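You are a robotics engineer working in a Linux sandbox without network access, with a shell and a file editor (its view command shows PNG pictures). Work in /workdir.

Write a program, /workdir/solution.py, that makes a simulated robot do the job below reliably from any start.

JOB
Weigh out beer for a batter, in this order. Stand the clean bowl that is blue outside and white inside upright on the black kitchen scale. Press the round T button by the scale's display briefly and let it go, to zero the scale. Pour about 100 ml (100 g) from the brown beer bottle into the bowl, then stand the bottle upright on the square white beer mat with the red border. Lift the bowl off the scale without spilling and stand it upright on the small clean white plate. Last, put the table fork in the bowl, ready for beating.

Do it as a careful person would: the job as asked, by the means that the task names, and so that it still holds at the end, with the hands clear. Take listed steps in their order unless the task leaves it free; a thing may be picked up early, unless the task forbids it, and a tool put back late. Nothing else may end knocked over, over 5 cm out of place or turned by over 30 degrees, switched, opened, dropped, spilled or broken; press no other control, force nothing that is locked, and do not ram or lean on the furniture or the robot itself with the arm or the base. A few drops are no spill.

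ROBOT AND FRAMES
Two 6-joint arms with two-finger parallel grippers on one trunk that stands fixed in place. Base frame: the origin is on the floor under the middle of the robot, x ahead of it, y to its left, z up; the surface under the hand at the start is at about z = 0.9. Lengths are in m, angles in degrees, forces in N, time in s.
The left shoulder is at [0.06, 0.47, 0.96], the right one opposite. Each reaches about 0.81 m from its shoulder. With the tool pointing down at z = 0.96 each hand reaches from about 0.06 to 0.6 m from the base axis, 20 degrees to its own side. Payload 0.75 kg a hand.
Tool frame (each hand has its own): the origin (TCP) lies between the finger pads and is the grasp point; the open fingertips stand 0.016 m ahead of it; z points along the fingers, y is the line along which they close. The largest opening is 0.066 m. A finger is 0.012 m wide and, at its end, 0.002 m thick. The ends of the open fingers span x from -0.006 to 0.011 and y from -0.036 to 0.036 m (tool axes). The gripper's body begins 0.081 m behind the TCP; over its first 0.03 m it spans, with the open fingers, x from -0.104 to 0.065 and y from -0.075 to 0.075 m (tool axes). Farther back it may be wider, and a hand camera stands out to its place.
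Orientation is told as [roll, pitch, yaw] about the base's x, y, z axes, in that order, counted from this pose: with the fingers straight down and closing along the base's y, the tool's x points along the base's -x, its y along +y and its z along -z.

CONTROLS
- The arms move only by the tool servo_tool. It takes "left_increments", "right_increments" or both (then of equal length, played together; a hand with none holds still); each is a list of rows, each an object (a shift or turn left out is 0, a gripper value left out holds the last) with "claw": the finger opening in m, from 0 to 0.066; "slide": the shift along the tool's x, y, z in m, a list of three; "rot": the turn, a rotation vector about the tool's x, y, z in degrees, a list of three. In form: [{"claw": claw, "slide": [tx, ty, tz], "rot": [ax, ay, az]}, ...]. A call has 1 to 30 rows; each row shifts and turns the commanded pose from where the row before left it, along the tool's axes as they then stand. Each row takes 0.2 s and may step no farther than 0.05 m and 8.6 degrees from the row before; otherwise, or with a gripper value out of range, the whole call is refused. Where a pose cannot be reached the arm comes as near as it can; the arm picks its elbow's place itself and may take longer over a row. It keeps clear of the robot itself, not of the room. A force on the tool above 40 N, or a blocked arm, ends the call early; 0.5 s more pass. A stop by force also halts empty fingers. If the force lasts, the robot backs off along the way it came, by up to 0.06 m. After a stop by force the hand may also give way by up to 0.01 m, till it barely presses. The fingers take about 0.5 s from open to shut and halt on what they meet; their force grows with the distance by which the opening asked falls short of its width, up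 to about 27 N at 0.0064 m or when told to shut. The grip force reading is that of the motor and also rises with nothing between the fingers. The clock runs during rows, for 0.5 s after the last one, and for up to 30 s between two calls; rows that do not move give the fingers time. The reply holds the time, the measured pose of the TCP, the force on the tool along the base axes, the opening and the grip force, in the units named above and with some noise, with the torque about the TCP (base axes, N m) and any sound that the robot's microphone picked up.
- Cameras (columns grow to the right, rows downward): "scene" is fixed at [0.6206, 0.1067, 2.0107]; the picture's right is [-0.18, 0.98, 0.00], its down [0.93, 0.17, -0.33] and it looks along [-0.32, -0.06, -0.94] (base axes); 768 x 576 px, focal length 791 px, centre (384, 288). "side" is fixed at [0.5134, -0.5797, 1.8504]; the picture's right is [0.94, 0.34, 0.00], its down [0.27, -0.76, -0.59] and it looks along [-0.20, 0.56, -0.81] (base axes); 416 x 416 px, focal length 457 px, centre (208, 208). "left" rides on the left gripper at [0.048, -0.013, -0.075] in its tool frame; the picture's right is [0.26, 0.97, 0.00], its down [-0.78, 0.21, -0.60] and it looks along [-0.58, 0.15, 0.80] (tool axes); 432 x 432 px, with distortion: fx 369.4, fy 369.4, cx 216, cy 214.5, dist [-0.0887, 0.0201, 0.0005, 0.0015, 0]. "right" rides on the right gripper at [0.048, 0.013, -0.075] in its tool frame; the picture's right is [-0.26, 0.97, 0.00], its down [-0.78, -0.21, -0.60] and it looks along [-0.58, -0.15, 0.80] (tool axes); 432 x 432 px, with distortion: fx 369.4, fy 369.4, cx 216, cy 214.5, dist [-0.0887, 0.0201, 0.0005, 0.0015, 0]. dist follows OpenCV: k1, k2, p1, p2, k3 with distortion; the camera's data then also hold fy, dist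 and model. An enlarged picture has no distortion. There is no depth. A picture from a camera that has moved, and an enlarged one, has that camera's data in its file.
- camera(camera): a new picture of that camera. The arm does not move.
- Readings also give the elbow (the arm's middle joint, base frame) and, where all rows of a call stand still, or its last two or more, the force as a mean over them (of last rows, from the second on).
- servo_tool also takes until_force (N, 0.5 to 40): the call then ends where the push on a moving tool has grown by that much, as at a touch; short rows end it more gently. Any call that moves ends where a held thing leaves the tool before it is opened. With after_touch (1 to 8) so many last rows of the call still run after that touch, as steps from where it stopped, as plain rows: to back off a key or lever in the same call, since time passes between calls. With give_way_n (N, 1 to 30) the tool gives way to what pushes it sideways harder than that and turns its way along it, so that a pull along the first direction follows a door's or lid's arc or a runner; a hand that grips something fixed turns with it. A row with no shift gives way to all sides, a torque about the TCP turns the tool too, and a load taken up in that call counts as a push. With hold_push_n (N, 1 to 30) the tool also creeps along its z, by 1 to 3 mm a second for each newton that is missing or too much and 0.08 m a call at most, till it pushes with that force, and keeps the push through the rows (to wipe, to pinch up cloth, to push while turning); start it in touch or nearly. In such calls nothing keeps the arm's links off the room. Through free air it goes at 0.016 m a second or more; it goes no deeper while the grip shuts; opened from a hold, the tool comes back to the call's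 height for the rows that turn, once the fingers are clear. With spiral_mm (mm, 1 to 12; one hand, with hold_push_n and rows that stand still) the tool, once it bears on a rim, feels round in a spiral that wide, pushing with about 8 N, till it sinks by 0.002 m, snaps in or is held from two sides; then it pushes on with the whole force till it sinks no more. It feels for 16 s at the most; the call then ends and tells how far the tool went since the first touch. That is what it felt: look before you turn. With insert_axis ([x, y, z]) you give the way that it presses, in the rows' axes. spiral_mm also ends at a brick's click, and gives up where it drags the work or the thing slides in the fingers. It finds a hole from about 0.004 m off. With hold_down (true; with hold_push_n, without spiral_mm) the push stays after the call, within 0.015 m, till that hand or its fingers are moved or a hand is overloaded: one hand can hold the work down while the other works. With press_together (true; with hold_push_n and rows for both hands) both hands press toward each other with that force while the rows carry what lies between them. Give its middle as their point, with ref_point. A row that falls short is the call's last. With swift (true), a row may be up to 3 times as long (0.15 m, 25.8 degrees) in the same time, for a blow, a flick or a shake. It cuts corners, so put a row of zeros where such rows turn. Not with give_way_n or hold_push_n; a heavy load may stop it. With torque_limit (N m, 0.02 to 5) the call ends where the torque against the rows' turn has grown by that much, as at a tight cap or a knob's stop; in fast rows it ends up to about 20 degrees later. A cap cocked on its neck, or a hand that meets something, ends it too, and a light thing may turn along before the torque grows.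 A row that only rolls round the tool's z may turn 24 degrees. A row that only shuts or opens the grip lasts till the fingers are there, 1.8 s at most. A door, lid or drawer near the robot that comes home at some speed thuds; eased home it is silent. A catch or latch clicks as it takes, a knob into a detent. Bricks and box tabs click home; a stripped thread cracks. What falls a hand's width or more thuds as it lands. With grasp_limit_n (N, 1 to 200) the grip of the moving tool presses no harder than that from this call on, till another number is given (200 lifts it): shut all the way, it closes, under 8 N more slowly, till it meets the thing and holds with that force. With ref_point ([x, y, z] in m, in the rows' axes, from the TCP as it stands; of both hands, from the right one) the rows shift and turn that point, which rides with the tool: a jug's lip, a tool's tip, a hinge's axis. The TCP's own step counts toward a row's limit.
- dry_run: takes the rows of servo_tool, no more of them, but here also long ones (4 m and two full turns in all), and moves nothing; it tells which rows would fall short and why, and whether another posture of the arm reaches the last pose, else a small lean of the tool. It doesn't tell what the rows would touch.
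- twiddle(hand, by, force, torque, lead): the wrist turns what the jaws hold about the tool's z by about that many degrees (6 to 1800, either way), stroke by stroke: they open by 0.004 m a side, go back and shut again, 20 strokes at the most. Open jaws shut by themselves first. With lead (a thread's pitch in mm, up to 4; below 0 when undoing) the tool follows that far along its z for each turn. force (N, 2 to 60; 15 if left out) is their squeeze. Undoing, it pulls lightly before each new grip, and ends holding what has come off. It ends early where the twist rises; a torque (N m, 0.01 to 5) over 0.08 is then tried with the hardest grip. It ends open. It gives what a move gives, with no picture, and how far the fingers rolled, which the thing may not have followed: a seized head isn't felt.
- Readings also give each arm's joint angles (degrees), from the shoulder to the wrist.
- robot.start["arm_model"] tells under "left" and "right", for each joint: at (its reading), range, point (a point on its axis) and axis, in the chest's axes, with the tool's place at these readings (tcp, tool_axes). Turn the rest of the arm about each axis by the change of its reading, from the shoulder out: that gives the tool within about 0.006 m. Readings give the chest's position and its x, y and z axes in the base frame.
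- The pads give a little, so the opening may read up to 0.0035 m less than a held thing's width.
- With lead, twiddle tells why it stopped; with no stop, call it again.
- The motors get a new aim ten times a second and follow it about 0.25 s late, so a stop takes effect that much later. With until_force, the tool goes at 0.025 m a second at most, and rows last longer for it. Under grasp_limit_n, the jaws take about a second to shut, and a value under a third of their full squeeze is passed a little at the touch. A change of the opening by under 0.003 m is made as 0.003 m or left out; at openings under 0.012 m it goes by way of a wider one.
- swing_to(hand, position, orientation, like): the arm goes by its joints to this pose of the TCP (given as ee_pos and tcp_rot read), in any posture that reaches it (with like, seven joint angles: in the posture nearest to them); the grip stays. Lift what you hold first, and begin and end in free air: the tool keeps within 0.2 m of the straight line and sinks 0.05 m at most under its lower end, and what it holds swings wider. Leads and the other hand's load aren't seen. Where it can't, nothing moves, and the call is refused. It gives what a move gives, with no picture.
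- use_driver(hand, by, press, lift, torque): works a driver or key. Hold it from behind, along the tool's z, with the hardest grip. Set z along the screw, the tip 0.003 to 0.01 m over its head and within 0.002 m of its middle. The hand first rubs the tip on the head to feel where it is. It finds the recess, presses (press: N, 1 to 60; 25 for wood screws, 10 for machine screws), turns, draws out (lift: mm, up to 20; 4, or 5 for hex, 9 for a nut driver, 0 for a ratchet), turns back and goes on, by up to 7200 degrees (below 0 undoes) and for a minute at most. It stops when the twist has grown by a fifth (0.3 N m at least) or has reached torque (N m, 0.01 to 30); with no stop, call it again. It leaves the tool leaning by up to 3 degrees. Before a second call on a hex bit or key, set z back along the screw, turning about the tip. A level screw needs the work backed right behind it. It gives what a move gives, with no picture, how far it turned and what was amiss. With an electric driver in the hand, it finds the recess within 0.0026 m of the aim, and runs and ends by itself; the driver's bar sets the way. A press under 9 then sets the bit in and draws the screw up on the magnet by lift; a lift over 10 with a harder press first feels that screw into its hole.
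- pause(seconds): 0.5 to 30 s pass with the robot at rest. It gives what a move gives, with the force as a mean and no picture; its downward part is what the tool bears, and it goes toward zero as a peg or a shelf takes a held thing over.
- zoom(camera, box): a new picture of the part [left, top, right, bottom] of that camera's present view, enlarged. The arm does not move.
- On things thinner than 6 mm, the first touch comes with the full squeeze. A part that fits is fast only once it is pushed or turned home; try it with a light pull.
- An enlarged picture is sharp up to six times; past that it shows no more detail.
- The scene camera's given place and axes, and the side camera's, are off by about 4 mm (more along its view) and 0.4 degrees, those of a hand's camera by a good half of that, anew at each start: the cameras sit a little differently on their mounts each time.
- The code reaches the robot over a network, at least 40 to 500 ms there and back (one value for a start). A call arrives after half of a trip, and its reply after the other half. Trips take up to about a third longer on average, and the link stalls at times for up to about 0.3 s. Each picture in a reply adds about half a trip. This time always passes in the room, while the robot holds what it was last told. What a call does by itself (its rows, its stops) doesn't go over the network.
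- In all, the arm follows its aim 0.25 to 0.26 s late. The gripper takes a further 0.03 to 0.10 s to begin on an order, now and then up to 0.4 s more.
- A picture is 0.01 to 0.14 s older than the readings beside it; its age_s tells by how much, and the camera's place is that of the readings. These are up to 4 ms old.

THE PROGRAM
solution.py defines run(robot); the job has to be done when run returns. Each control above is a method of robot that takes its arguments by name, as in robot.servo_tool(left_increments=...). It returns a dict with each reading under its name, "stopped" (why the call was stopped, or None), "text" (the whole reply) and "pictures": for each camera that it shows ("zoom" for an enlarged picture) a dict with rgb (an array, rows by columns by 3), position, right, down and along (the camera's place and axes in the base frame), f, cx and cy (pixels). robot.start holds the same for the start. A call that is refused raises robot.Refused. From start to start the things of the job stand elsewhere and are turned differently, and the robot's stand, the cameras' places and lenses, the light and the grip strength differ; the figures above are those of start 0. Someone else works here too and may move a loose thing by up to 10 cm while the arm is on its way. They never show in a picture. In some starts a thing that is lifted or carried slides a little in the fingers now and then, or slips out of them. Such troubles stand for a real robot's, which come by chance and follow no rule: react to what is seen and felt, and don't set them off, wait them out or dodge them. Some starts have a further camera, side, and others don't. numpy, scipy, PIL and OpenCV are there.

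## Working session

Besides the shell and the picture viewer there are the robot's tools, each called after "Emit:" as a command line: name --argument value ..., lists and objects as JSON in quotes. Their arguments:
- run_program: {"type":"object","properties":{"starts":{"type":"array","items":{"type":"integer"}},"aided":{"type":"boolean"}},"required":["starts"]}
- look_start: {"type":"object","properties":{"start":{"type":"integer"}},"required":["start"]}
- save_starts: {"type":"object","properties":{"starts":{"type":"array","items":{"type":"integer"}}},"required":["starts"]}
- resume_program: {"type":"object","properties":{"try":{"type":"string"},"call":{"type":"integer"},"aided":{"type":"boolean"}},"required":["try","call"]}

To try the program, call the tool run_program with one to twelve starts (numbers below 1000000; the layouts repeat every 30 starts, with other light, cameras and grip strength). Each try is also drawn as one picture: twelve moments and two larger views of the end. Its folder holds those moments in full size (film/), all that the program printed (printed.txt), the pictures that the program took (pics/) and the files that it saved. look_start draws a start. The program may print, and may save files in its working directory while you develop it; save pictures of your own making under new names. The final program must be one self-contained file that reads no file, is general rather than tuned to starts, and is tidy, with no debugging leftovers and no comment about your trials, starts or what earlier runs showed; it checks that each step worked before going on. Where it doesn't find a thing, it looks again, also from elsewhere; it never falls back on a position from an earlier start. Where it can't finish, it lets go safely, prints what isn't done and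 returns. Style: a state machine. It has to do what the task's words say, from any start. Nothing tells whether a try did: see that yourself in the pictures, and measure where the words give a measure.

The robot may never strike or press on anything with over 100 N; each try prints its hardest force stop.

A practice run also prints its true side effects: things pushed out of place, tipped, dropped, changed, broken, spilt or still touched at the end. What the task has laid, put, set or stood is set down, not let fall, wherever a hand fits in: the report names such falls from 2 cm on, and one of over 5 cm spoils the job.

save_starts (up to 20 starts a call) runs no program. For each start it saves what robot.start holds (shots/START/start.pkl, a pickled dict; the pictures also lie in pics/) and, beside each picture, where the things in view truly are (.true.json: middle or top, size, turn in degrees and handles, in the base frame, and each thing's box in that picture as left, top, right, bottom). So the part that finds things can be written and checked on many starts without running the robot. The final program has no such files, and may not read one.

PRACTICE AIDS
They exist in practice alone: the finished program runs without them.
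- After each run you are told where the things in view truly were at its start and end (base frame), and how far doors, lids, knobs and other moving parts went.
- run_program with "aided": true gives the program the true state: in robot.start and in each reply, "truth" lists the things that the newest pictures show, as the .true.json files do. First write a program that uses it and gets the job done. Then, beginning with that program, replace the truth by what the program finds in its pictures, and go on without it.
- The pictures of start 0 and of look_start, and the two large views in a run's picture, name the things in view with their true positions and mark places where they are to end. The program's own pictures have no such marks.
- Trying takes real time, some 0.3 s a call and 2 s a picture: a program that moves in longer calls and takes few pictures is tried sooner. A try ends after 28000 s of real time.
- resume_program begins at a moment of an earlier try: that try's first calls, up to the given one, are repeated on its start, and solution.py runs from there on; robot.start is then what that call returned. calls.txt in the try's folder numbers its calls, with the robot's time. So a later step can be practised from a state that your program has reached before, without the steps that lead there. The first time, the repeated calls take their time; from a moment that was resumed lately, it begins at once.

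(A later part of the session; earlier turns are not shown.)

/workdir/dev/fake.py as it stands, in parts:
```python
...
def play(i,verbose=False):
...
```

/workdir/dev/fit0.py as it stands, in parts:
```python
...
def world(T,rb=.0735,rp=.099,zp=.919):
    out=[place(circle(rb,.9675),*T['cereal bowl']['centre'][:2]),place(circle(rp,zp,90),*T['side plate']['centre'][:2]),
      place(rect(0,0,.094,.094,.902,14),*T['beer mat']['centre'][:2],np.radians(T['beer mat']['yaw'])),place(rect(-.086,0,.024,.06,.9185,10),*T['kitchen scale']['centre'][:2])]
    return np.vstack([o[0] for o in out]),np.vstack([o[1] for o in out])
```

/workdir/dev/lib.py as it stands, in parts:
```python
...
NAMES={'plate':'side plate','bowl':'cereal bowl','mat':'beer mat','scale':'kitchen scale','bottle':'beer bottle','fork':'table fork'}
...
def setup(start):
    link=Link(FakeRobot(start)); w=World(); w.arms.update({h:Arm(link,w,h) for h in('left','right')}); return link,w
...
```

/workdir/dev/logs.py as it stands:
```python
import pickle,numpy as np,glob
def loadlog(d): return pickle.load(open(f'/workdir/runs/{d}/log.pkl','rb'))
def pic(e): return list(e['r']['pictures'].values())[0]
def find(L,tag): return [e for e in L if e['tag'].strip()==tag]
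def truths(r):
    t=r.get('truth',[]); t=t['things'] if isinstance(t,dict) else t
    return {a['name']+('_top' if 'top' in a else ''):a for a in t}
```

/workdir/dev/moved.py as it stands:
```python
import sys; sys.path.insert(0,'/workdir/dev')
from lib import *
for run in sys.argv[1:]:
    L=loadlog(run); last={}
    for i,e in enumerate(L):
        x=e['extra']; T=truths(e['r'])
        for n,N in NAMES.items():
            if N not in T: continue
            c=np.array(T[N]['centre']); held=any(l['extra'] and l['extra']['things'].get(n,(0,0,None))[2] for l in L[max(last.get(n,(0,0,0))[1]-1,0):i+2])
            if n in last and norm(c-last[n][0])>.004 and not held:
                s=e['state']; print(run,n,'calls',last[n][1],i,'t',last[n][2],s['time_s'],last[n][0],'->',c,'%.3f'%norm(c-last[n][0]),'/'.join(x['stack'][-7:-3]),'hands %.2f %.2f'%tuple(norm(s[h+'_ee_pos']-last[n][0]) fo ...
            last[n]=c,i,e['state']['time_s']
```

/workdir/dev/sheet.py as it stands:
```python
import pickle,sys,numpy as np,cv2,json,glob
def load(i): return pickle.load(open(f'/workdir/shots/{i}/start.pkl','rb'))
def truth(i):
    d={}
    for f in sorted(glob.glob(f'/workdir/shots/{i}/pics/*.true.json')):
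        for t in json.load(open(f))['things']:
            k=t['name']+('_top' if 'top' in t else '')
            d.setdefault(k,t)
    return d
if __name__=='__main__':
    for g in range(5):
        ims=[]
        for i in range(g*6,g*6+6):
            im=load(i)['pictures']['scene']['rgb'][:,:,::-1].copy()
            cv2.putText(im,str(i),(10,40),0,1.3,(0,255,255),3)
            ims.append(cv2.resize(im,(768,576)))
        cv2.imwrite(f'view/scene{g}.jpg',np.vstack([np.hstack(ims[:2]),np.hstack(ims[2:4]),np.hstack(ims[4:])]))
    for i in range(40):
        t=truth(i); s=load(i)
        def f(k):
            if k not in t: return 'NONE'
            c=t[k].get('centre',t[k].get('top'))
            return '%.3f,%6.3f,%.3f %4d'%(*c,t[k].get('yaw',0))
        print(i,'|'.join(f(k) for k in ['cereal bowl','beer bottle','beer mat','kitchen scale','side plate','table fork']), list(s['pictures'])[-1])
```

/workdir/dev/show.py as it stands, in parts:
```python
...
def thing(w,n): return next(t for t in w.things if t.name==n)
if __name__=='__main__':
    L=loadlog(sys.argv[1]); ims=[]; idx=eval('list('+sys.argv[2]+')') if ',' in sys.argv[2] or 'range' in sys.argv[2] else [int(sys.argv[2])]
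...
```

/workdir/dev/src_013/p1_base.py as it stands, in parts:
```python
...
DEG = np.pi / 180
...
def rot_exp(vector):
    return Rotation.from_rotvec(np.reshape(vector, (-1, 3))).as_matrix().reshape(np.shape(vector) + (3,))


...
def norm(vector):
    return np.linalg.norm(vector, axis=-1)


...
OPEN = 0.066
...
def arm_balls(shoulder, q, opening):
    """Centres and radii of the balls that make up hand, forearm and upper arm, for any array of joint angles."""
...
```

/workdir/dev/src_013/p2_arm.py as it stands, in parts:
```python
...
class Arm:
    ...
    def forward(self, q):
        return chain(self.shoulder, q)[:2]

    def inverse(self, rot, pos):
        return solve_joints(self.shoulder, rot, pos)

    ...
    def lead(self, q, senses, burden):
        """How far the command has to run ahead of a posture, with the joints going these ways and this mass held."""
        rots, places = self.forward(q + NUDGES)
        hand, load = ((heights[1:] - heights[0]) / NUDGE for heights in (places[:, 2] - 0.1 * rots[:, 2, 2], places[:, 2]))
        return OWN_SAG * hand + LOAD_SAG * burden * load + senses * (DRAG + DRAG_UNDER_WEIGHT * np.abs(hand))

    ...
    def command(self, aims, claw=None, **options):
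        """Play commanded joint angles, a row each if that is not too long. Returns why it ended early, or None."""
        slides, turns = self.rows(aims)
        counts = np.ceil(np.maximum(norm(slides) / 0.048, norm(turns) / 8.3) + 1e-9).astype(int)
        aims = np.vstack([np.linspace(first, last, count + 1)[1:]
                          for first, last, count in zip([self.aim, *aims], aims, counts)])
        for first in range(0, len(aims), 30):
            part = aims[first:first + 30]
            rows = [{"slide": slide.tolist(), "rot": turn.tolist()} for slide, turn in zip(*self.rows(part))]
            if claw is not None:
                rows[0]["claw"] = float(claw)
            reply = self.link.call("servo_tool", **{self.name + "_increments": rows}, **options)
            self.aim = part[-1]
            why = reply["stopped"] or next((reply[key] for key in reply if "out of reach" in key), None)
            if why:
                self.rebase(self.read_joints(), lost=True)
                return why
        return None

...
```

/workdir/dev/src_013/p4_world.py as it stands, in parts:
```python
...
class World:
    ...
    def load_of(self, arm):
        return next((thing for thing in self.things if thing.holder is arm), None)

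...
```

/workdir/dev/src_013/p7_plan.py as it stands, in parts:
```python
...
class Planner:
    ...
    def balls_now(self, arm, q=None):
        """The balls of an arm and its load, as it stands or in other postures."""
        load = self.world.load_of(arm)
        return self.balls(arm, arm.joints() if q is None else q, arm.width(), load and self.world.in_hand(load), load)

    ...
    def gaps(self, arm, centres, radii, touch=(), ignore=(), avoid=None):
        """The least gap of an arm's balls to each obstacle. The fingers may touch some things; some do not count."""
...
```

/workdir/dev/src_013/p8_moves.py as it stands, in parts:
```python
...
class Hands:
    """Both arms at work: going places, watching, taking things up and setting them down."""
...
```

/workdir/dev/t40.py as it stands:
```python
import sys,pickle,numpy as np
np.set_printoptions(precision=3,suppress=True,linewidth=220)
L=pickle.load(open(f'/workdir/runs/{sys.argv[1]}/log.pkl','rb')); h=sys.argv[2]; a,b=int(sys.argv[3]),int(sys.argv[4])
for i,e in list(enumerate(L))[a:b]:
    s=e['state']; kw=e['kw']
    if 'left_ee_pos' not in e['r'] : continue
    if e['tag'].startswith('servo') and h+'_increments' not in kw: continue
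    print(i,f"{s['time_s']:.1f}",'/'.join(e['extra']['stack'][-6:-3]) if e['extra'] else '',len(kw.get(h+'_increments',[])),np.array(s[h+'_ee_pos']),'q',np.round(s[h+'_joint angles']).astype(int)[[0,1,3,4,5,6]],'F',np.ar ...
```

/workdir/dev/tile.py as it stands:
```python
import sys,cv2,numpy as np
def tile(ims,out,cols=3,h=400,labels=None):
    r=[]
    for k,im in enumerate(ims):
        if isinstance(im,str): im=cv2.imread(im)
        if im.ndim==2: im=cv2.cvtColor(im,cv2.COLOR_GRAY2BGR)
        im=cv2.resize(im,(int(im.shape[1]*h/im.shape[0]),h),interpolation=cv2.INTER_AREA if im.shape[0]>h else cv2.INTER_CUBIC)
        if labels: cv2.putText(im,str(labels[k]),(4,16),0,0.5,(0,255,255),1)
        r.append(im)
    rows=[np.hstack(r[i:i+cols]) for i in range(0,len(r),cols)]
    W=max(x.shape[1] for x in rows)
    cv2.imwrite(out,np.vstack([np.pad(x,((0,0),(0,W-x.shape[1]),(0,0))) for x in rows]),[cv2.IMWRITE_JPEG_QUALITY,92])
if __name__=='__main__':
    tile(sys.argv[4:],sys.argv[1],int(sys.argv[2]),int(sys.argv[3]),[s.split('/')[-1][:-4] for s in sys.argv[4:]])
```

View /workdir/runs/013_start19/film.png

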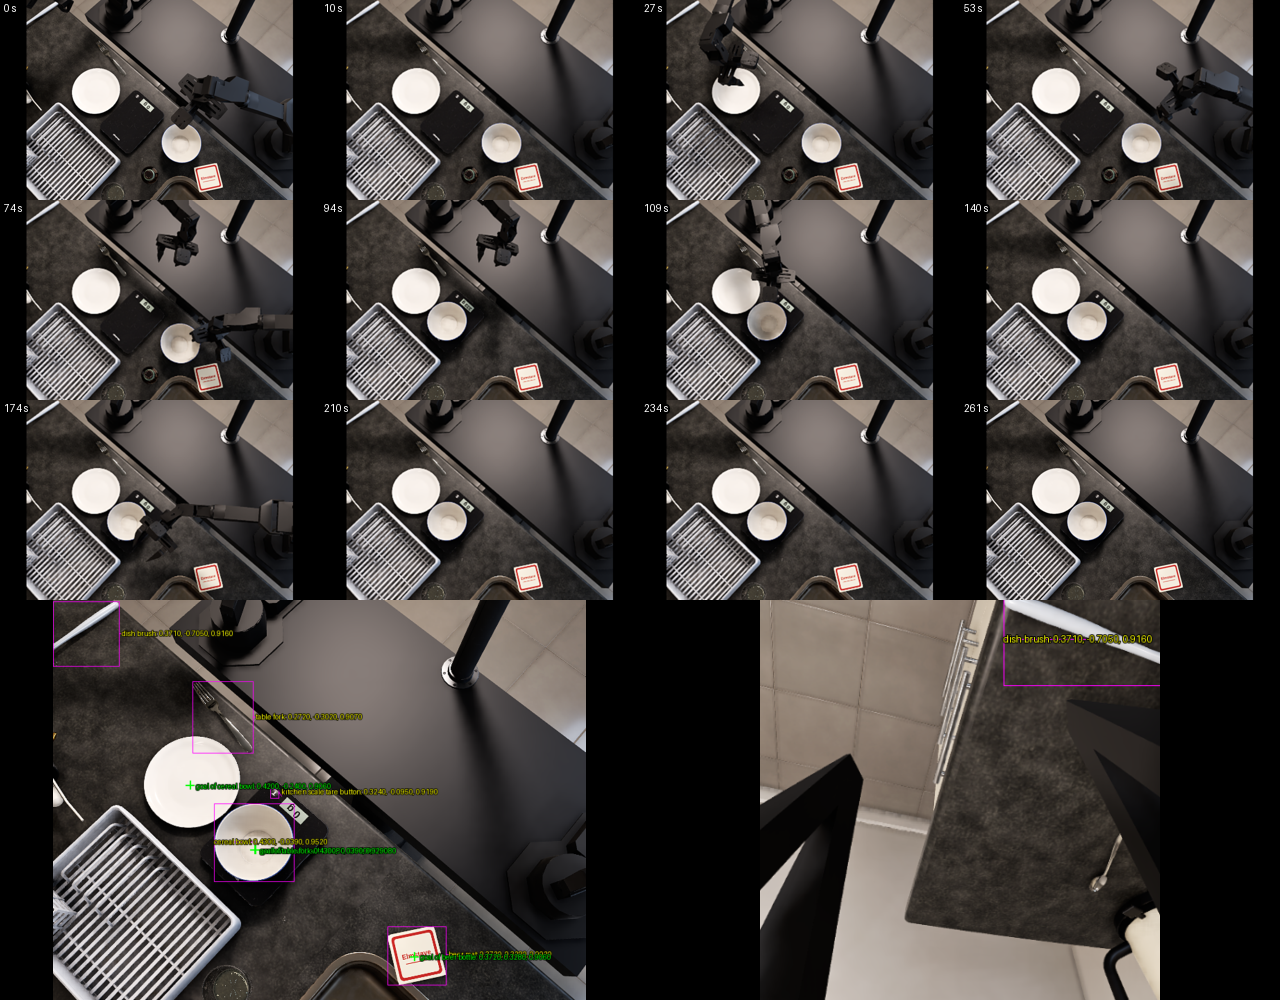

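```bash
cd /workdir/dev; export OMP_NUM_THREADS=1 OPENBLAS_NUM_THREADS=1; cat > t46.py <<'EOF'
from lib import *
L=loadlog(sys.argv[1]); a,b=int(sys.argv[2]),int(sys.argv[3]); names=sys.argv[4].split(',')
for i,e in list(enumerate(L))[a:b]:
    x=e['extra']; T=truths(e['r']); s=e['state']
    o=[]
    for n in names:
        t=T.get(NAMES[n]); est=x and x['things'].get(n)
        o.append(f"{n} T{np.round(t['centre'],3) if t else ''} {t['tilt'] if t else ''} E{np.round(est[1],3) if est else ''}")
    print(i,f"{s['time_s']:.1f}",e['tag'][:12],'/'.join(x['stack'][-6:-3]) if x else '',*o,e['r'].get('heard',''))
EOF
python3 t46.py 013_start19 0 75 bottle,bowl | cut -c1-210; python3 t40.py 013_start19 left 40 75
```

```text
0 0.0 start   bottle T[0.517 0.16  1.004] 0 E bowl T[0.351 0.166 0.934] 0 E 
1 3.1 swing_to sur run bottle T[0.517 0.16  1.004] 0 E bowl T[0.351 0.166 0.934] 0 E 
2 5.1 swing_to sur run bottle T[0.517 0.16  1.004] 0 E bowl T[0.351 0.166 0.934] 0 E 
3 5.1 camera scene run bottle T[0.517 0.16  1.004] 0 E bowl T[0.351 0.166 0.934] 0 E 
4 5.1 zoom scene s run/survey bottle T[0.517 0.16  1.004] 0 E bowl T[0.351 0.166 0.934] 0 E 
5 5.1 zoom scene s run/survey bottle T[0.517 0.16  1.004] 0 E bowl T[0.351 0.166 0.934] 0 E 
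6 5.1 zoom scene s run/survey bottle T[0.517 0.16  1.004] 0 E bowl T[0.351 0.166 0.934] 0 E 
7 5.1 zoom scene s run/survey bottle T[0.517 0.16  1.004] 0 E bowl T[0.351 0.166 0.934] 0 E[0.346 0.167 0.9  ] 
8 5.1 zoom scene s run/survey bottle T[0.517 0.16  1.004] 0 E[0.511 0.16  0.9  ] bowl T[0.351 0.166 0.934] 0 E[0.346 0.167 0.9  ] 
9 16.3 servo_tool c calibrate/watch/travel bottle T[0.517 0.16  1.004] 0 E[0.511 0.159 0.9  ] bowl T[0.351 0.166 0.934] 0 E[0.346 0.167 0.9  ] 
10 16.3 camera right run bottle T[0.517 0.16  1.004] 0 E[0.511 0.159 0.9  ] bowl T[0.351 0.166 0.934] 0 E[0.346 0.167 0.9  ] 
11 20.1 servo_tool c calibrate/watch/travel bottle T[0.517 0.16  1.004] 0 E[0.513 0.16  0.9  ] bowl T[0.351 0.166 0.934] 0 E[0.348 0.167 0.9  ] 
12 20.1 camera right run bottle T[0.517 0.16  1.004] 0 E[0.513 0.16  0.9  ] bowl T[0.351 0.166 0.934] 0 E[0.348 0.167 0.9  ] 
13 27.0 servo_tool c calibrate/watch/travel bottle T[0.517 0.16  1.004] 0 E[0.514 0.159 0.9  ] bowl T[0.351 0.166 0.934] 0 E[0.349 0.164 0.9  ] 
14 27.0 camera right run bottle T[0.517 0.16  1.004] 0 E[0.514 0.159 0.9  ] bowl T[0.351 0.166 0.934] 0 E[0.349 0.164 0.9  ] 
15 33.9 servo_tool c calibrate/park/travel bottle T[0.517 0.16  1.004] 0 E[0.515 0.159 0.9  ] bowl T[0.351 0.166 0.934] 0 E[0.349 0.164 0.9  ] 
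16 36.0 servo_tool c calibrate/park/travel bottle T[0.517 0.16  1.004] 0 E[0.515 0.159 0.9  ] bowl T[0.351 0.166 0.934] 0 E[0.349 0.164 0.9  ] 
17 41.3 servo_tool c calibrate/watch/travel bottle T[0.517 0.16  1.004] 0 E[0.515 0.159 0.9  ] bowl T[0.351 0.166 0.934] 0 E[0.349 0.164 0.9  ] 
18 41.3 camera left  run bottle T[0.517 0.16  1.004] 0 E[0.515 0.159 0.9  ] bowl T[0.351 0.166 0.934] 0 E[0.349 0.164 0.9  ] 
19 46.0 servo_tool c calibrate/watch/travel bottle T[0.517 0.16  1.004] 0 E[0.515 0.158 0.9  ] bowl T[0.351 0.166 0.934] 0 E[0.35  0.163 0.9  ] 
20 46.0 camera left  run bottle T[0.517 0.16  1.004] 0 E[0.515 0.158 0.9  ] bowl T[0.351 0.166 0.934] 0 E[0.35  0.163 0.9  ] 
21 52.7 servo_tool c calibrate/watch/travel bottle T[0.517 0.16  1.004] 0 E[0.518 0.155 0.9  ] bowl T[0.351 0.166 0.934] 0 E[0.353 0.161 0.9  ] 
22 52.7 camera left  run bottle T[0.517 0.16  1.004] 0 E[0.518 0.155 0.9  ] bowl T[0.351 0.166 0.934] 0 E[0.353 0.161 0.9  ] 
23 52.7 zoom scene b confirm/<genexpr>/spots bottle T[0.517 0.16  1.004] 0 E[0.518 0.155 0.9  ] bowl T[0.351 0.166 0.934] 0 E[0.353 0.16  0.9  ] 
24 52.7 zoom scene b confirm/<genexpr>/spots bottle T[0.517 0.16  1.004] 0 E[0.518 0.155 0.9  ] bowl T[0.351 0.166 0.934] 0 E[0.352 0.16  0.9  ] 
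25 60.6 servo_tool b bowl_to_scale/carry_bowl/travel bottle T[0.517 0.16  1.004] 0 E[0.518 0.155 0.9  ] bowl T[0.351 0.166 0.934] 0 E[0.352 0.16  0.9  ] 
26 62.1 servo_tool b bowl_to_scale/carry_bowl/travel bottle T[0.517 0.16  1.004] 0 E[0.518 0.155 0.9  ] bowl T[0.351 0.166 0.934] 0 E[0.352 0.16  0.9  ] 
27 69.0 servo_tool b stand_by/watch/travel bottle T[0.517 0.16  1.004] 0 E[0.518 0.155 0.9  ] bowl T[0.351 0.166 0.934] 0 E[0.352 0.16  0.9  ] 
28 69.7 servo_tool b stand_by/watch/travel bottle T[0.517 0.16  1.004] 0 E[0.518 0.155 0.9  ] bowl T[0.351 0.166 0.934] 0 E[0.352 0.16  0.9  ] 
29 69.7 camera left  take/<lambda>/spots bottle T[0.517 0.16  1.004] 0 E[0.518 0.155 0.9  ] bowl T[0.351 0.166 0.934] 0 E[0.352 0.16  0.9  ] 
30 70.9 servo_tool b take/go/move bottle T[0.517 0.16  1.004] 0 E[0.518 0.155 0.9  ] bowl T[0.351 0.166 0.934] 0 E[0.354 0.16  0.9  ] 
31 73.3 servo_tool b take/go/move bottle T[0.517 0.16  1.004] 0 E[0.518 0.155 0.9  ] bowl T[0.351 0.166 0.934] 0 E[0.354 0.16  0.9  ] 
32 74.2 servo_tool b bowl_to_scale/carry_bowl/take bottle T[0.517 0.16  1.004] 0 E[0.518 0.155 0.9  ] bowl T[0.355 0.164 0.935] 1 E[0.354 0.16  0.9  ] 
33 75.6 servo_tool b lift/shift/move bottle T[0.517 0.16  1.004] 0 E[0.518 0.155 0.9  ] bowl T[0.356 0.165 0.976] 1 E[0.353 0.16  0.9  ] 
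34 75.6 zoom scene b lift/has_slid/measure_held bottle T[0.517 0.16  1.004] 0 E[0.518 0.155 0.9  ] bowl T[0.356 0.165 0.976] 1 E[0.353 0.161 0.94 ] 
35 75.6 zoom side bo lift/has_slid/measure_held bottle T[0.517 0.16  1.004] 0 E[0.518 0.155 0.9  ] bowl T[0.356 0.165 0.976] 1 E[0.357 0.158 0.94 ] 
36 75.6 camera left  lift/has_slid/measure_held bottle T[0.517 0.16  1.004] 0 E[0.518 0.155 0.9  ] bowl T[0.356 0.165 0.976] 1 E[0.357 0.158 0.939] 
37 79.6 servo_tool b carry_bowl/stand/travel bottle T[0.517 0.16  1.004] 0 E[0.518 0.155 0.9  ] bowl T[ 0.429 -0.039  0.995] 0 E[0.357 0.158 0.939] 
38 79.6 camera right confirm/<genexpr>/spots bottle T[0.517 0.16  1.004] 0 E[0.518 0.155 0.9  ] bowl T[ 0.429 -0.04   0.995] 0 E[ 0.429 -0.047  0.961] 
39 79.6 zoom scene b carry_bowl/stand/measure_held bottle T[0.517 0.16  1.004] 0 E[0.518 0.156 0.9  ] bowl T[ 0.429 -0.04   0.995] 0 E[ 0.431 -0.045  0.961] 
40 79.6 zoom side bo carry_bowl/stand/measure_held bottle T[0.517 0.16  1.004] 0 E[0.518 0.156 0.9  ] bowl T[ 0.429 -0.04   0.995] 0 E[ 0.431 -0.044  0.961] 
41 79.6 camera left  carry_bowl/stand/measure_held bottle T[0.517 0.16  1.004] 0 E[0.518 0.156 0.9  ] bowl T[ 0.429 -0.04   0.995] 0 E[ 0.431 -0.045  0.96 ] 
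42 81.6 servo_tool b stand/set_down/move bottle T[0.517 0.16  1.004] 0 E[0.518 0.156 0.9  ] bowl T[ 0.429 -0.038  0.975] 0 E[ 0.43  -0.045  0.958] 
43 84.0 servo_tool b stand/set_down/move bottle T[0.517 0.16  1.004] 0 E[0.518 0.156 0.9  ] bowl T[ 0.43  -0.039  0.952] 0 E[ 0.43  -0.044  0.938] 
44 84.9 servo_tool b carry_bowl/stand/set_down bottle T[0.517 0.16  1.004] 0 E[0.518 0.156 0.9  ] bowl T[ 0.43  -0.039  0.952] 0 E[ 0.431 -0.045  0.914] 
45 86.1 servo_tool b stand/set_down/let_go bottle T[0.517 0.16  1.004] 0 E[0.518 0.156 0.9  ] bowl T[ 0.43  -0.039  0.952] 0 E[ 0.431 -0.045  0.914] 
46 87.6 servo_tool b back_off/shift/move bottle T[0.517 0.16  1.004] 0 E[0.518 0.156 0.9  ] bowl T[ 0.43  -0.039  0.952] 0 E[ 0.431 -0.045  0.918] 
47 94.2 servo_tool b carry_bowl/park/travel bottle T[0.65  0.483 0.778] 91 E[0.518 0.156 0.9  ] bowl T[ 0.43  -0.039  0.952] 0 E[ 0.431 -0.045  0.918] thud
48 95.8 servo_tool b carry_bowl/park/travel bottle T[0.65  0.483 0.778] 91 E[0.518 0.156 0.9  ] bowl T[ 0.43  -0.039  0.952] 0 E[ 0.431 -0.045  0.918] 
49 95.8 zoom scene b confirm/<genexpr>/spots bottle T[0.65  0.483 0.778] 91 E[0.518 0.156 0.9  ] bowl T[ 0.43  -0.039  0.952] 0 E[ 0.431 -0.045  0.918] 
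50 95.8 zoom scene b confirm/<genexpr>/spots bottle T[0.65  0.483 0.778] 91 E[0.518 0.156 0.9  ] bowl T[ 0.43  -0.039  0.952] 0 E[ 0.432 -0.044  0.918] 
51 98.8 servo_tool z read_scale/watch/travel bottle T[0.65  0.483 0.778] 91 E[0.518 0.156 0.9  ] bowl T[ 0.43  -0.039  0.952] 0 E[ 0.432 -0.044  0.918] 
52 98.8 zoom right z run/zero_scale/read_scale bottle T[0.65  0.483 0.778] 91 E[0.518 0.156 0.9  ] bowl T[ 0.43  -0.039  0.952] 0 E[ 0.432 -0.044  0.918] 
53 100.8 servo_tool z run/zero_scale/travel bottle T[0.65  0.483 0.778] 91 E[0.518 0.156 0.9  ] bowl T[ 0.43  -0.039  0.952] 0 E[ 0.433 -0.044  0.918] 
54 101.8 servo_tool z run/zero_scale/settle bottle T[0.65  0.483 0.778] 91 E[0.518 0.156 0.9  ] bowl T[ 0.43  -0.039  0.952] 0 E[ 0.433 -0.044  0.918] 
55 101.8 zoom scene z confirm/<genexpr>/spots bottle T[0.65  0.483 0.778] 91 E[0.518 0.156 0.9  ] bowl T[ 0.43  -0.039  0.952] 0 E[ 0.433 -0.044  0.918] 
56 104.0 servo_tool z run/zero_scale/move bottle T[0.65  0.483 0.778] 91 E[0.518 0.156 0.9  ] bowl T[ 0.43  -0.039  0.952] 0 E[ 0.433 -0.043  0.918] 
57 105.0 servo_tool z run/zero_scale/settle bottle T[0.65  0.483 0.778] 91 E[0.518 0.156 0.9  ] bowl T[ 0.43  -0.039  0.952] 0 E[ 0.433 -0.043  0.918] 
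58 105.9 servo_tool z run/zero_scale/settle bottle T[0.65  0.483 0.778] 91 E[0.518 0.156 0.9  ] bowl T[ 0.43  -0.039  0.952] 0 E[ 0.433 -0.043  0.918] 
59 108.7 servo_tool z run/zero_scale bottle T[0.65  0.483 0.778] 91 E[0.518 0.156 0.9  ] bowl T[ 0.43  -0.039  0.952] 0 E[ 0.433 -0.043  0.918] click
60 110.6 servo_tool z read_scale/watch/travel bottle T[0.65  0.483 0.778] 91 E[0.518 0.156 0.9  ] bowl T[ 0.43  -0.039  0.952] 0 E[ 0.433 -0.043  0.918] 
61 110.6 zoom right z run/zero_scale/read_scale bottle T[0.65  0.483 0.778] 91 E[0.518 0.156 0.9  ] bowl T[ 0.43  -0.039  0.952] 0 E[ 0.433 -0.043  0.918] 
62 117.4 servo_tool z zero_scale/park/travel bottle T[0.65  0.483 0.778] 91 E[0.518 0.156 0.9  ] bowl T[ 0.43  -0.039  0.952] 0 E[ 0.433 -0.043  0.918] 
63 118.2 servo_tool z zero_scale/park/travel bottle T[0.65  0.483 0.778] 91 E[0.518 0.156 0.9  ] bowl T[ 0.43  -0.039  0.952] 0 E[ 0.433 -0.043  0.918] 
64 118.2 zoom scene p confirm/<genexpr>/spots bottle T[0.65  0.483 0.778] 91 E[0.518 0.156 0.9  ] bowl T[ 0.43  -0.039  0.952] 0 E[ 0.433 -0.043  0.918] 
65 118.2 zoom scene p confirm/<genexpr>/spots bottle T[0.65  0.483 0.778] 91 E[0.518 0.156 0.9  ] bowl T[ 0.43  -0.039  0.952] 0 E[ 0.433 -0.043  0.918] 
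66 126.4 servo_tool p pour/take_bottle/travel bottle T[0.65  0.483 0.778] 91 E[0.566 0.044 0.9  ] bowl T[ 0.43  -0.039  0.952] 0 E[ 0.433 -0.043  0.918] 
67 127.8 servo_tool p pour/take_bottle/travel bottle T[0.65  0.483 0.778] 91 E[0.566 0.044 0.9  ] bowl T[ 0.43  -0.039  0.952] 0 E[ 0.433 -0.043  0.918] 
68 127.8 camera left  take/<lambda>/spots bottle T[0.65  0.483 0.778] 91 E[0.566 0.044 0.9  ] bowl T[ 0.43  -0.039  0.952] 0 E[ 0.433 -0.043  0.918] 
69 128.9 servo_tool p attempt/recover/let_go bottle T[0.65  0.483 0.778] 91 E[0.566 0.044 0.9  ] bowl T[ 0.43  -0.039  0.952] 0 E[ 0.433 -0.043  0.918] 
70 130.7 servo_tool p back_off/shift/move bottle T[0.65  0.483 0.778] 91 E[0.566 0.044 0.9  ] bowl T[ 0.43  -0.039  0.952] 0 E[ 0.433 -0.043  0.918] 
71 131.6 servo_tool p attempt/recover/let_go bottle T[0.65  0.483 0.778] 91 E[0.566 0.044 0.9  ] bowl T[ 0.43  -0.039  0.952] 0 E[ 0.433 -0.043  0.918] 
72 131.6 zoom scene p confirm/<genexpr>/spots bottle T[0.65  0.483 0.778] 91 E[0.566 0.044 0.9  ] bowl T[ 0.43  -0.039  0.952] 0 E[ 0.433 -0.043  0.918] 
73 131.6 zoom scene p confirm/<genexpr>/spots bottle T[0.65  0.483 0.778] 91 E[0.566 0.044 0.9  ] bowl T[ 0.43  -0.039  0.952] 0 E[ 0.433 -0.043  0.918] 
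74 131.6 zoom scene p confirm/<genexpr>/spots bottle T[0.65  0.483 0.778] 91 E[0.566 0.044 0.9  ] bowl T[ 0.43  -0.039  0.952] 0 E[ 0.433 -0.043  0.918] 
42 81.6 stand/set_down/move 3 [0.384 0.008 0.986] q [ 59  28  67 -12  64 104] F [ 2.4 -2.4  4.1] w 0.0093  
43 84.0 stand/set_down/move 9 [0.384 0.007 0.963] q [ 59  29  70 -13  60 104] F [ 3.7 -8.1  9.9] w 0.0093  
44 84.9 carry_bowl/stand/set_down 2 [0.384 0.006 0.962] q [ 59  29  70 -13  60 104] F [ 4.  -9.4  2.7] w 0.0093  
45 86.1 stand/set_down/let_go 2 [0.385 0.007 0.962] q [ 59  29  70 -13  60 104] F [ 3.1 -6.4  1.4] w 0.0424  
46 87.6 back_off/shift/move 5 [0.37  0.023 1.018] q [ 59  23  69 -12  67 104] F [ 1.2 -0.9 -7.1] w 0.0424  
47 94.2 carry_bowl/park/travel 30 [0.24  0.722 1.182] q [-50  -4  71  -7 114   7] F [ 2.5  1.9 -6.7] w 0.0659  thud
48 95.8 carry_bowl/park/travel 5 [0.19  0.725 1.194] q [-59  -6  71  -7 118  -1] F [ 2.3  2.9 -5.8] w 0.0659  
66 126.4 pour/take_bottle/travel 30 [0.477 0.073 1.065] q [ 59  20  87 -78  52  92] F [ 1.  -2.5  6. ] w 0.0659  
67 127.8 pour/take_bottle/travel 4 [0.456 0.045 1.047] q [ 62  22  88 -80  50  95] F [ 0.7 -2.6  5.6] w 0.0659  
69 128.9 attempt/recover/let_go 2 [0.455 0.045 1.047] q [ 62  22  88 -80  50  95] F [ 0.8 -1.   4.5] w 0.0659  
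70 130.7 back_off/shift/move 6 [0.402 0.053 1.075] q [ 68  15  94 -78  56  95] F [  7.7 -15.3  -0.9] w 0.0659  
```

```bash
cd /workdir/dev; export OMP_NUM_THREADS=1 OPENBLAS_NUM_THREADS=1; cat > t47.py <<'EOF'
from lib import *
def replay(L,i):
    """commanded joint path of call i"""
    link,w=setup(L[0]['r']); e=L[i]; h=[k for k in e['kw'] if k.endswith('increments')][0].split('_')[0]; a=w.arms[h]
    x=e['extra']; R,p=a.forward(x['aim'][h]); qs=[x['aim'][h]]
    for row in e['kw'][h+'_increments']:
        p=p+R@row['slide']; R=R@rot_exp(np.array(row['rot'])*DEG); qs.append(a.inverse(R,p))
    return a,np.array(qs),x['mean'][x['blocks'][h+' joints']]
if __name__=='__main__':
    L=loadlog(sys.argv[1]); a,qs,off=replay(L,int(sys.argv[2])); b=np.array([.517,.16,0])
    print(off/DEG)
    for q in qs[:18]:
        q=q+off-a.lead(q,0,0); c,r=arm_balls(a.shoulder,q,OPEN)
        g=np.min([np.hypot(np.maximum(norm((c-b)[:,:2])-R,0),np.maximum(c[:,2]-.9-H,0))-r for R,H in((.0295,.13),(.018,.207))],0); k=g.argmin()
        print(np.round(q/DEG).astype(int),a.forward(q)[1].round(3),k,c[k].round(3),r[k],g[k].round(3))
EOF
python3 t47.py 013_start19 47; ls ../runs/013_start19/film | head -20; cat show.py
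```

```text
[ 2.1101 -0.8337  0.4527 -7.0713 -1.705  -0.0462]
[ -58   21   70    5   66 -104] [0.366 0.021 1.034] 18 [0.394 0.109 1.127] 0.03 0.087
[ -58   21   69    5   66 -104] [0.366 0.021 1.036] 18 [0.394 0.109 1.13 ] 0.03 0.087
[ -58   21   68    5   67 -104] [0.366 0.021 1.043] 18 [0.394 0.109 1.136] 0.03 0.089
[ -58   21   66    5   69 -104] [0.366 0.02  1.049] 18 [0.395 0.108 1.143] 0.03 0.09
[ -58   22   63    5   72 -103] [0.367 0.019 1.054] 18 [0.397 0.105 1.149] 0.03 0.092
[ -56   21   63    5   73 -102] [0.377 0.032 1.068] 18 [0.405 0.119 1.162] 0.03 0.086
[ -53   20   64    5   73 -100] [0.392 0.05  1.07 ] 18 [0.418 0.136 1.166] 0.03 0.072
[-51  19  65   5  74 -98] [0.407 0.07  1.067] 18 [0.432 0.154 1.165] 0.03 0.058
[-48  19  66   5  74 -95] [0.423 0.092 1.067] 18 [0.448 0.174 1.166] 0.03 0.05
[-45  18  67   5  74 -92] [0.44  0.117 1.066] 18 [0.463 0.198 1.168] 0.03 0.047
[-41  17  69   5  75 -89] [0.456 0.145 1.066] 2 [0.475 0.126 1.105] 0.013 0.023
[-37  16  70   4  75 -86] [0.47  0.176 1.067] 2 [0.49  0.156 1.105] 0.013 -0.004
[-33  15  71   4  76 -83] [0.483 0.209 1.069] 2 [0.504 0.189 1.106] 0.013 0.0
[-29  14  71   4  78 -79] [0.494 0.244 1.075] 2 [0.515 0.223 1.112] 0.013 0.033
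[-25  13  71   4  80 -75] [0.502 0.281 1.082] 2 [0.524 0.26  1.118] 0.013 0.07
[-20  12  71   4  82 -71] [0.506 0.319 1.089] 12 [0.511 0.272 1.193] 0.022 0.106
[-15  10  71   3  84 -67] [0.508 0.359 1.097] 12 [0.515 0.31  1.2  ] 0.022 0.139
[-11   9  71   3  86 -62] [0.505 0.399 1.104] 12 [0.515 0.348 1.206] 0.022 0.175
00_0s.png
01_10s.png
02_27s.png
03_53s.png
04_74s.png
05_94s.png
06_109s.png
07_140s.png
08_174s.png
09_210s.png
10_234s.png
11_261s.png
"""show.py RUN i,j,k cols height : pictures of these log entries with the outlines as estimated after them"""
from lib import *
CL=dict(plate=Plate,bowl=Bowl,mat=Mat,scale=Scale,bottle=Bottle,fork=Fork)
def restore(L,i,after=True):
    link,w=setup(L[0]['r']); x=L[i+after]['extra']; link.readings={**link.readings,**L[i]['state']}
    w.mean,w.cov,w.blocks=x['mean'].copy(),x['cov'].astype(float),dict(x['blocks'])
    for n,(R,p,h) in x['things'].items():
        t=CL[n](); w.things.append(t)
        if h: t.holder=w.arms[h]; t.grip_pose=x['grips'][n]
    for h,a in w.arms.items(): a.aim,a.trim=x['aim'][h],x['trim'][h]; a.target=x['target'][h] if 'target' in x else a.aim-a.trim
    return link,w
def thing(w,n): return next(t for t in w.things if t.name==n)
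if __name__=='__main__':
    L=loadlog(sys.argv[1]); ims=[]; idx=eval('list('+sys.argv[2]+')') if ',' in sys.argv[2] or 'range' in sys.argv[2] else [int(sys.argv[2])]
    idx=[i for i in idx if L[i]['r'].get('pictures')]
    for i in idx:
        link,w=restore(L,i); v=View(L[i]['kw']['camera'],pic(L[i]),w.arms); v.pose=w.camera_pose(v)
        ims.append(draw(w,v,2,[t for t in w.things if t.has_edges]) if len(sys.argv)<6 else pic(L[i])['rgb'][:,:,::-1].copy())
    tile(ims,'view/a.jpg',int(sys.argv[3]),int(sys.argv[4]),[f"{i} {L[i]['tag']}" for i in idx])
```

```bash
cd /workdir/dev; export OMP_NUM_THREADS=1 OPENBLAS_NUM_THREADS=1; R=$(cd ../runs; ls -d 013_*); python3 moved.py $R | cut -c1-220; python3 slides.py $R | cut -c1-420
```

```text
013_start17 fork calls 215 216 t 338.6 341.5 [ 0.367 -0.469  0.907] -> [ 0.377 -0.518  0.907] 0.050 fork_to_bowl/take/go/move hands 1.23 0.05
013_start17 fork calls 220 221 t 346.5 347.6 [ 0.38  -0.518  0.91 ] -> [ 0.371 -0.517  0.911] 0.009 run/fork_to_bowl/take hands 1.28 0.05
013_start17 fork calls 222 223 t 348.7 351.1 [ 0.371 -0.517  0.911] -> [ 0.377 -0.512  0.909] 0.008 run/attempt/recover/let_go hands 1.28 0.05
013_start17 fork calls 223 224 t 351.1 352.9 [ 0.377 -0.512  0.909] -> [ 0.38  -0.514  0.907] 0.004 attempt/back_off/shift/move hands 1.28 0.08
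013_start19 bottle calls 46 47 t 87.6 94.2 [0.517 0.16  1.004] -> [0.65  0.483 0.778] 0.416 bowl_to_scale/carry_bowl/park/travel hands 0.65 0.42
013_start21 bowl calls 25 26 t 59.2 68.3 [0.406 0.157 0.934] -> [0.421 0.117 0.934] 0.043 run/bowl_to_scale/carry_bowl/travel hands 0.12 0.93
013_start13 
 bowl l t72 w9.3 f21: [-17 56 39] 
 bottle l t140 w57.6 f21: [-17 -2  1] 
 bowl r t244 w9.9 f21: [ 2 -56 38] 
 fork r t289 w7.5 f21: [-4 -3 9]
013_start17 
 bowl r t95 w8.2 f33: [ 1 -61 42] [42 t102 stand d[-4 0 0] w8.2 tilt1 z0.992 ] 
 bottle l t180 w56.2 f33: [-17  7  3] [100 t201 pour d[4 -1 1] w56.2 tilt49 z1.047 ] [157 t242 pour d[-6 5 -2] w56.2 tilt1 z1.077 ] 
 bowl r t295 w9.2 f33: [-6 -61 40] [193 t302 stand d[-2 3 -2] w9.2 tilt1 z0.98 ] 
 fork r t374 w6.8 f34: [5 7 9] [245 t381 fork_to_bowl d[-7 3 0] w6.8 tilt26 z1.047 ]
013_start18 
 bowl l t80 w9.8 f33: [4 56 39] [40 t88 stand d[-4 0 -1] w9.5 tilt1 z0.998 ] 
 bottle l t160 w56.8 f33: [-17  1  0] [151 t232 pour d[-1 3 -1] w56.6 tilt1 z1.075 ] 
 bowl r t285 w8.4 f33: [-3 -60 41] 
 fork r t340 w7.0 f32: [-4 -4 9] [214 t347 fork_to_bowl d[-3 3 2] w7.0 tilt26 z1.052 ]
013_start19 
 bowl l t74 w9.3 f33: [-3 -53 38] [37 t80 stand d[0 3 1] w9.3 tilt0 z0.995 ]
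013_start20 
 bowl l t71 w9.7 f33: [ 5 -53 37] 
 bottle l t135 w56.2 f34: [-15 -4 -6] [146 t185 pour d[3 -1 1] w56.2 tilt2 z1.076 ] [151 t193 stand d[0 6 0] w56.2 tilt3 z1.05 ] 
 bowl r t232 w9.4 f33: [ 1 -51 36] [181 t238 stand d[4 0 0] w9.4 tilt0 z0.981 ] 
 fork r t280 w6.6 f33: [1 6 10] [211 t287 fork_to_bowl d[4 -1 0] w6.6 tilt27 z1.048 ]
013_start21 
 bowl l t130 w8.9 f26: [ 3 -59 40] 
 bottle l t201 w56.4 f26: [-16 -3 -1] [168 t272 pour d[2 -2 2] w56.4 tilt1 z1.075 ] [174 t282 stand d[2 0 1] w56.3 tilt0 z1.044 ] 
 bowl r t330 w9.9 f26: [ 2 -54 37] 
 fork r t383 w6.7 f26: [5 -5 10] [233 t389 fork_to_bowl d[-3 3 -1] w6.7 tilt26 z1.048 ]
013_start23 
 bowl l t74 w9.2 f33: [-13 57 38] [33 t75 shift d[2 1 -1] w9.2 tilt1 z0.974 ] [38 t82 stand d[-1 -2 2] w9.2 tilt0 z0.994 ] 
 bottle l t145 w58.7 f33: [-18  3  2] [150 t198 pour d[-3 0 0] w58.3 tilt2 z1.077 ] 
 bowl r t241 w8.3 f34: [ 0 -60 42] 
 fork r t286 w7.0 f33: [-1 -5 9] [210 t292 fork_to_bowl d[-3 0 0] w7.0 tilt26 z1.048 ]
013_start25 
 bowl l t78 w9.5 f33: [ 2 -55 39] 
 bottle l t150 w58.0 f33: [-15 -1 -2] [144 t211 pour d[2 -1 0] w58.0 tilt1 z1.077 ] 
 bowl r t260 w10.1 f33: [ 3 -54 40] [178 t266 stand d[3 -2 2] w10.1 tilt1 z0.976 ] [184 t272 set_down d[3 -1 -3] w9.5 tilt2 z0.941 ] 
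 fork r t308 w6.7 f33: [0 5 11] [204 t314 fork_to_bowl d[2 -3 -2] w6.7 tilt26 z1.049 ]
013_start26 
 bowl r t106 w10.1 f22: [-10 55 37] [46 t114 stand d[0 -1 -3] w10.1 tilt1 z0.997 ] 
 bottle l t195 w57.6 f23: [-16  1 -3] [160 t278 stand d[0 2 1] w57.4 tilt2 z1.048 ] 
 bowl r t328 w9.6 f23: [ 0 -54 37] [193 t336 stand d[2 -1 -1] w9.6 tilt1 z0.98 ] 
 fork r t384 w7.4 f23: [-4 6 9] [221 t390 fork_to_bowl d[1 0 -2] w7.4 tilt26 z1.048 ]
013_start28 
 bowl l t82 w9.8 f33: [ 2 -60 40] 
 bottle l t155 w57.6 f33: [-17 -3  1] 
 bowl r t281 w9.8 f33: [ 4 -55 37] 
 fork r t334 w6.7 f33: [1 1 10]
013_start29 
 bowl r t99 w9.9 f27: [-1 -57 39] 
 bottle l t188 w58.1 f27: [-16  2  0] [151 t260 pour d[-2 -1 -1] w58.0 tilt0 z1.077 ] [157 t269 stand d[2 2 -2] w57.1 tilt1 z1.049 ] 
 bowl r t316 w8.8 f27: [ 0 -56 38] [183 t318 shift d[1 24 26] w16.8 tilt23 z0.963 ] [187 t323 stand d[0 -3 0] w16.3 tilt22 z0.95 ] [193 t328 set_down d[ 1 -11 -9] w13.3 tilt12 z0.946 ] [194 t330 set_down d[ 0 -13 -14] w9.2 tilt1 z0.941 ] 
 fork r t368 w7.0 f27: [-2 0 10]
013_start6 
 bowl r t106 w10.8 f33: [-21 58 33] 
 bottle l t206 w56.2 f33: [-20  0  1] 
 bowl r t354 w8.4 f33: [ 0 -55 39] 
 fork r t412 w6.8 f33: [-2 2 9]
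```

```bash
cd /workdir/dev; export OMP_NUM_THREADS=1 OPENBLAS_NUM_THREADS=1; python3 t46.py 013_start29 179 199 bowl | cut -c1-170; python3 t40.py 013_start29 right 179 197; grep -n "heard" ../src/*; cat > t48.py <<'EOF'
from fake import *
import fake
rows=[]
orig=Hands.travel
def travel(self,arm,goals,claw=None):
    k=self.link.robot; n=len(k.trace); t0=time.process_time(); r=orig(self,arm,goals,claw); dt=time.process_time()-t0
    q=np.array([t[2][arm.name] for t in k.trace[n:]]); p=arm.forward(q)[1]; far=np.minimum(norm(p-p[0]),norm(p-p[-1]))
    c,rad=self.planner.balls_now(arm,q); g=self.planner.gaps(arm,c,rad)
    names=['counter','back']+[t.name if t else 'mast' for t in self.world.things+[None] if not(t and t.holder)]+['self','other']
    if (far>.06).any():
        g=g[far>.06].min(0); rows.append((cur,k.state,arm.name[0],bool(self.world.load_of(arm)),dict(zip(names,g)),dt))
    return r
Hands.travel=travel
T=[]
for cur in eval(sys.argv[1]): T.append(play(cur).t)
print('time',np.mean(T),'cpu',np.mean([r[5] for r in rows]),np.max([r[5] for r in rows]))
for n in('counter','back','bottle','bowl','scale','plate','self','other'):
    v=sorted((r[4][n],r[0],r[1],r[2],r[3]) for r in rows if n in r[4]); print(n,np.percentile([x[0] for x in v],[1,5,20]).round(3),[f"{x[0]*1000:.0f}:{x[1]} {x[2][:9]} {x[3]}{'L'*x[4]}" for x in v[:4]])
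EOF
(python3 t48.py 'range(0,60,2)' > /tmp/a.txt & python3 t48.py 'range(1,60,2)' > /tmp/b.txt; wait); cat /tmp/a.txt /tmp/b.txt
```

```text
179 310.6 servo_tool b carry_bowl/take/settle bowl T[ 0.429 -0.088  0.952] 0 E[ 0.43  -0.089  0.918] 
180 313.3 servo_tool b take/go/move bowl T[ 0.429 -0.088  0.952] 0 E[ 0.43  -0.089  0.918] 
181 314.5 servo_tool b carry_bowl/take/settle bowl T[ 0.429 -0.088  0.952] 0 E[ 0.43  -0.089  0.918] 
182 316.3 servo_tool b bowl_to_plate/carry_bowl/take bowl T[ 0.432 -0.088  0.952] 0 E[ 0.43  -0.089  0.918] 
183 317.9 servo_tool b lift/shift/move bowl T[ 0.423 -0.089  0.963] 23 E[ 0.429 -0.089  0.918] 
184 317.9 zoom scene b lift/has_slid/measure_held bowl T[ 0.423 -0.089  0.963] 23 E[ 0.431 -0.089  0.963] 
185 317.9 zoom side bo lift/has_slid/measure_held bowl T[ 0.423 -0.089  0.963] 23 E[ 0.43  -0.091  0.96 ] 
186 317.9 camera right lift/has_slid/measure_held bowl T[ 0.423 -0.089  0.963] 23 E[ 0.43  -0.091  0.96 ] 
187 322.9 servo_tool b carry_bowl/stand/travel bowl T[ 0.417 -0.285  0.95 ] 22 E[ 0.43  -0.091  0.96 ] 
188 322.9 camera left  confirm/<genexpr>/spots bowl T[ 0.417 -0.286  0.95 ] 22 E[ 0.42  -0.29   0.946] 
189 322.9 zoom scene b carry_bowl/stand/measure_held bowl T[ 0.417 -0.286  0.95 ] 22 E[ 0.42  -0.29   0.946] 
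190 322.9 zoom side bo carry_bowl/stand/measure_held bowl T[ 0.417 -0.286  0.95 ] 22 E[ 0.42  -0.29   0.946] 
191 322.9 camera left  carry_bowl/stand/measure_held bowl T[ 0.417 -0.286  0.95 ] 22 E[ 0.409 -0.288  0.928] 
192 322.9 camera right carry_bowl/stand/measure_held bowl T[ 0.417 -0.286  0.95 ] 22 E[ 0.409 -0.288  0.928] 
193 327.5 servo_tool b stand/set_down/move bowl T[ 0.432 -0.291  0.946] 12 E[ 0.409 -0.288  0.928] 
194 330.2 servo_tool b stand/set_down/move bowl T[ 0.438 -0.294  0.941] 1 E[ 0.419 -0.29   0.912] 
195 331.6 servo_tool b carry_bowl/stand/set_down bowl T[ 0.438 -0.294  0.941] 1 E[ 0.42  -0.29   0.889] 
196 333.0 servo_tool b stand/set_down/let_go bowl T[ 0.438 -0.295  0.94 ] 0 E[ 0.42  -0.29   0.889] 
197 334.9 servo_tool b back_off/shift/move bowl T[ 0.438 -0.295  0.94 ] 0 E[ 0.42  -0.29   0.906] 
198 341.2 servo_tool b carry_bowl/park/travel bowl T[ 0.438 -0.295  0.94 ] 0 E[ 0.42  -0.29   0.906] 
179 310.6 carry_bowl/take/settle 2 [ 0.334 -0.086  1.033] q [ 64  13  82 -25  74 -23] F [-0.9 -1.7 -7.6] w 0.066  
180 313.3 take/go/move 9 [ 0.364 -0.084  0.972] q [ 61  18  87 -26  64 -22] F [0.4 3.  6.2] w 0.042  
181 314.5 carry_bowl/take/settle 2 [ 0.364 -0.084  0.969] q [ 61  18  87 -25  63 -23] F [-2.9 -1.3  2.9] w 0.042  
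182 316.3 bowl_to_plate/carry_bowl/take 1 [ 0.364 -0.084  0.966] q [ 61  18  87 -25  63 -23] F [-5.2 -7.3  1. ] w 0.0088  
183 317.9 lift/shift/move 4 [ 0.365 -0.084  1.01 ] q [ 61  17  81 -24  70 -26] F [-1.3 -1.9 -6.1] w 0.0168  
187 322.9 carry_bowl/stand/travel 11 [ 0.367 -0.253  0.997] q [ 48  -1 107 -27  69  -6] F [ 9.8 13.3 -1.6] w 0.0163  
193 327.5 stand/set_down/move 3 [ 0.378 -0.254  0.981] q [ 47   1 108 -27  66  -6] F [-0.5  1.6  3.4] w 0.0133  
194 330.2 stand/set_down/move 9 [ 0.378 -0.254  0.958] q [ 47   3 110 -28  62  -4] F [-1.   0.2  7.8] w 0.0092  
195 331.6 carry_bowl/stand/set_down 2 [ 0.378 -0.254  0.958] q [ 47   3 110 -28  62  -4] F [-1.1 -0.2 -0.7] w 0.009  
196 333.0 stand/set_down/let_go 2 [ 0.378 -0.253  0.958] q [ 47   3 110 -28  62  -4] F [-2.2 -2.2 -2. ] w 0.042  
../src/p2_arm.py:175:        self.heard = ""
../src/p2_arm.py:181:            self.heard += reply.get("heard", "")
time 301.4166666666602 cpu 0.08039563389376787 0.4328053619999963
counter [0.034 0.039 0.098] ['31:6 bowl_to_s rL', '33:36 bowl_to_s rL', '34:30 bottle_to lL', '34:0 bottle_to lL']
back [0.054 0.069 0.118] ['36:32 bowl_to_p rL', '44:24 bowl_to_p rL', '44:54 bowl_to_p rL', '52:32 pour l']
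bottle [0.008 0.031 0.065] ['-6:30 bowl_to_s l', '4:24 bowl_to_s lL', '4:58 bowl_to_s lL', '4:18 bowl_to_s l']
bowl [0.036 0.042 0.064] ['33:4 fork_to_b rL', '33:34 fork_to_b rL', '34:54 fork_to_b rL', '34:24 fork_to_b rL']
scale [0.025 0.039 0.107] ['21:4 bowl_to_s rL', '21:36 bowl_to_s rL', '21:14 bowl_to_s rL', '21:44 bowl_to_s rL']
plate [0.035 0.081 0.115] ['34:36 bowl_to_p rL', '34:6 bowl_to_p rL', '35:56 bowl_to_p rL', '35:26 bowl_to_p rL']
self [0.092 0.141 0.193] ['85:28 bottle_to l', '85:58 bottle_to l', '89:40 bottle_to l', '92:20 bottle_to l']
other [0.006 0.036 0.101] ['3:2 bowl_to_p l', '4:22 bowl_to_p l', '5:52 bowl_to_p l', '5:0 bowl_to_p l']
time 293.88999999999385 cpu 0.08009243955423455 0.3839396349999973
counter [0.035 0.04  0.103] ['31:17 bottle_to lL', '31:47 bottle_to lL', '31:49 bottle_to lL', '32:59 bowl_to_s rL']
back [0.053 0.068 0.11 ] ['34:11 bowl_to_p rL', '34:41 bowl_to_p rL', '37:29 bowl_to_p rL', '46:39 bowl_to_p rL']
bottle [0.014 0.03  0.06 ] ['-5:21 bowl_to_s l', '-5:51 bowl_to_s l', '9:9 bowl_to_s lL', '13:47 bowl_to_s rL']
bowl [0.035 0.042 0.063] ['33:5 fork_to_b rL', '34:45 fork_to_b rL', '34:15 fork_to_b rL', '35:53 fork_to_b rL']
scale [0.025 0.04  0.107] ['19:29 bowl_to_s rL', '19:59 bowl_to_s rL', '22:17 bowl_to_s rL', '24:3 bowl_to_s rL']
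plate [0.036 0.08  0.114] ['33:19 bowl_to_p rL', '35:17 bowl_to_p rL', '35:47 bowl_to_p rL', '35:59 bowl_to_p rL']
self [0.097 0.143 0.193] ['80:27 bottle_to l', '86:25 bottle_to l', '87:11 bottle_to l', '87:41 bottle_to l']
other [0.004 0.032 0.096] ['2:1 bowl_to_p l', '2:31 bowl_to_p l', '3:19 bowl_to_p l', '3:45 bowl_to_p l']
```

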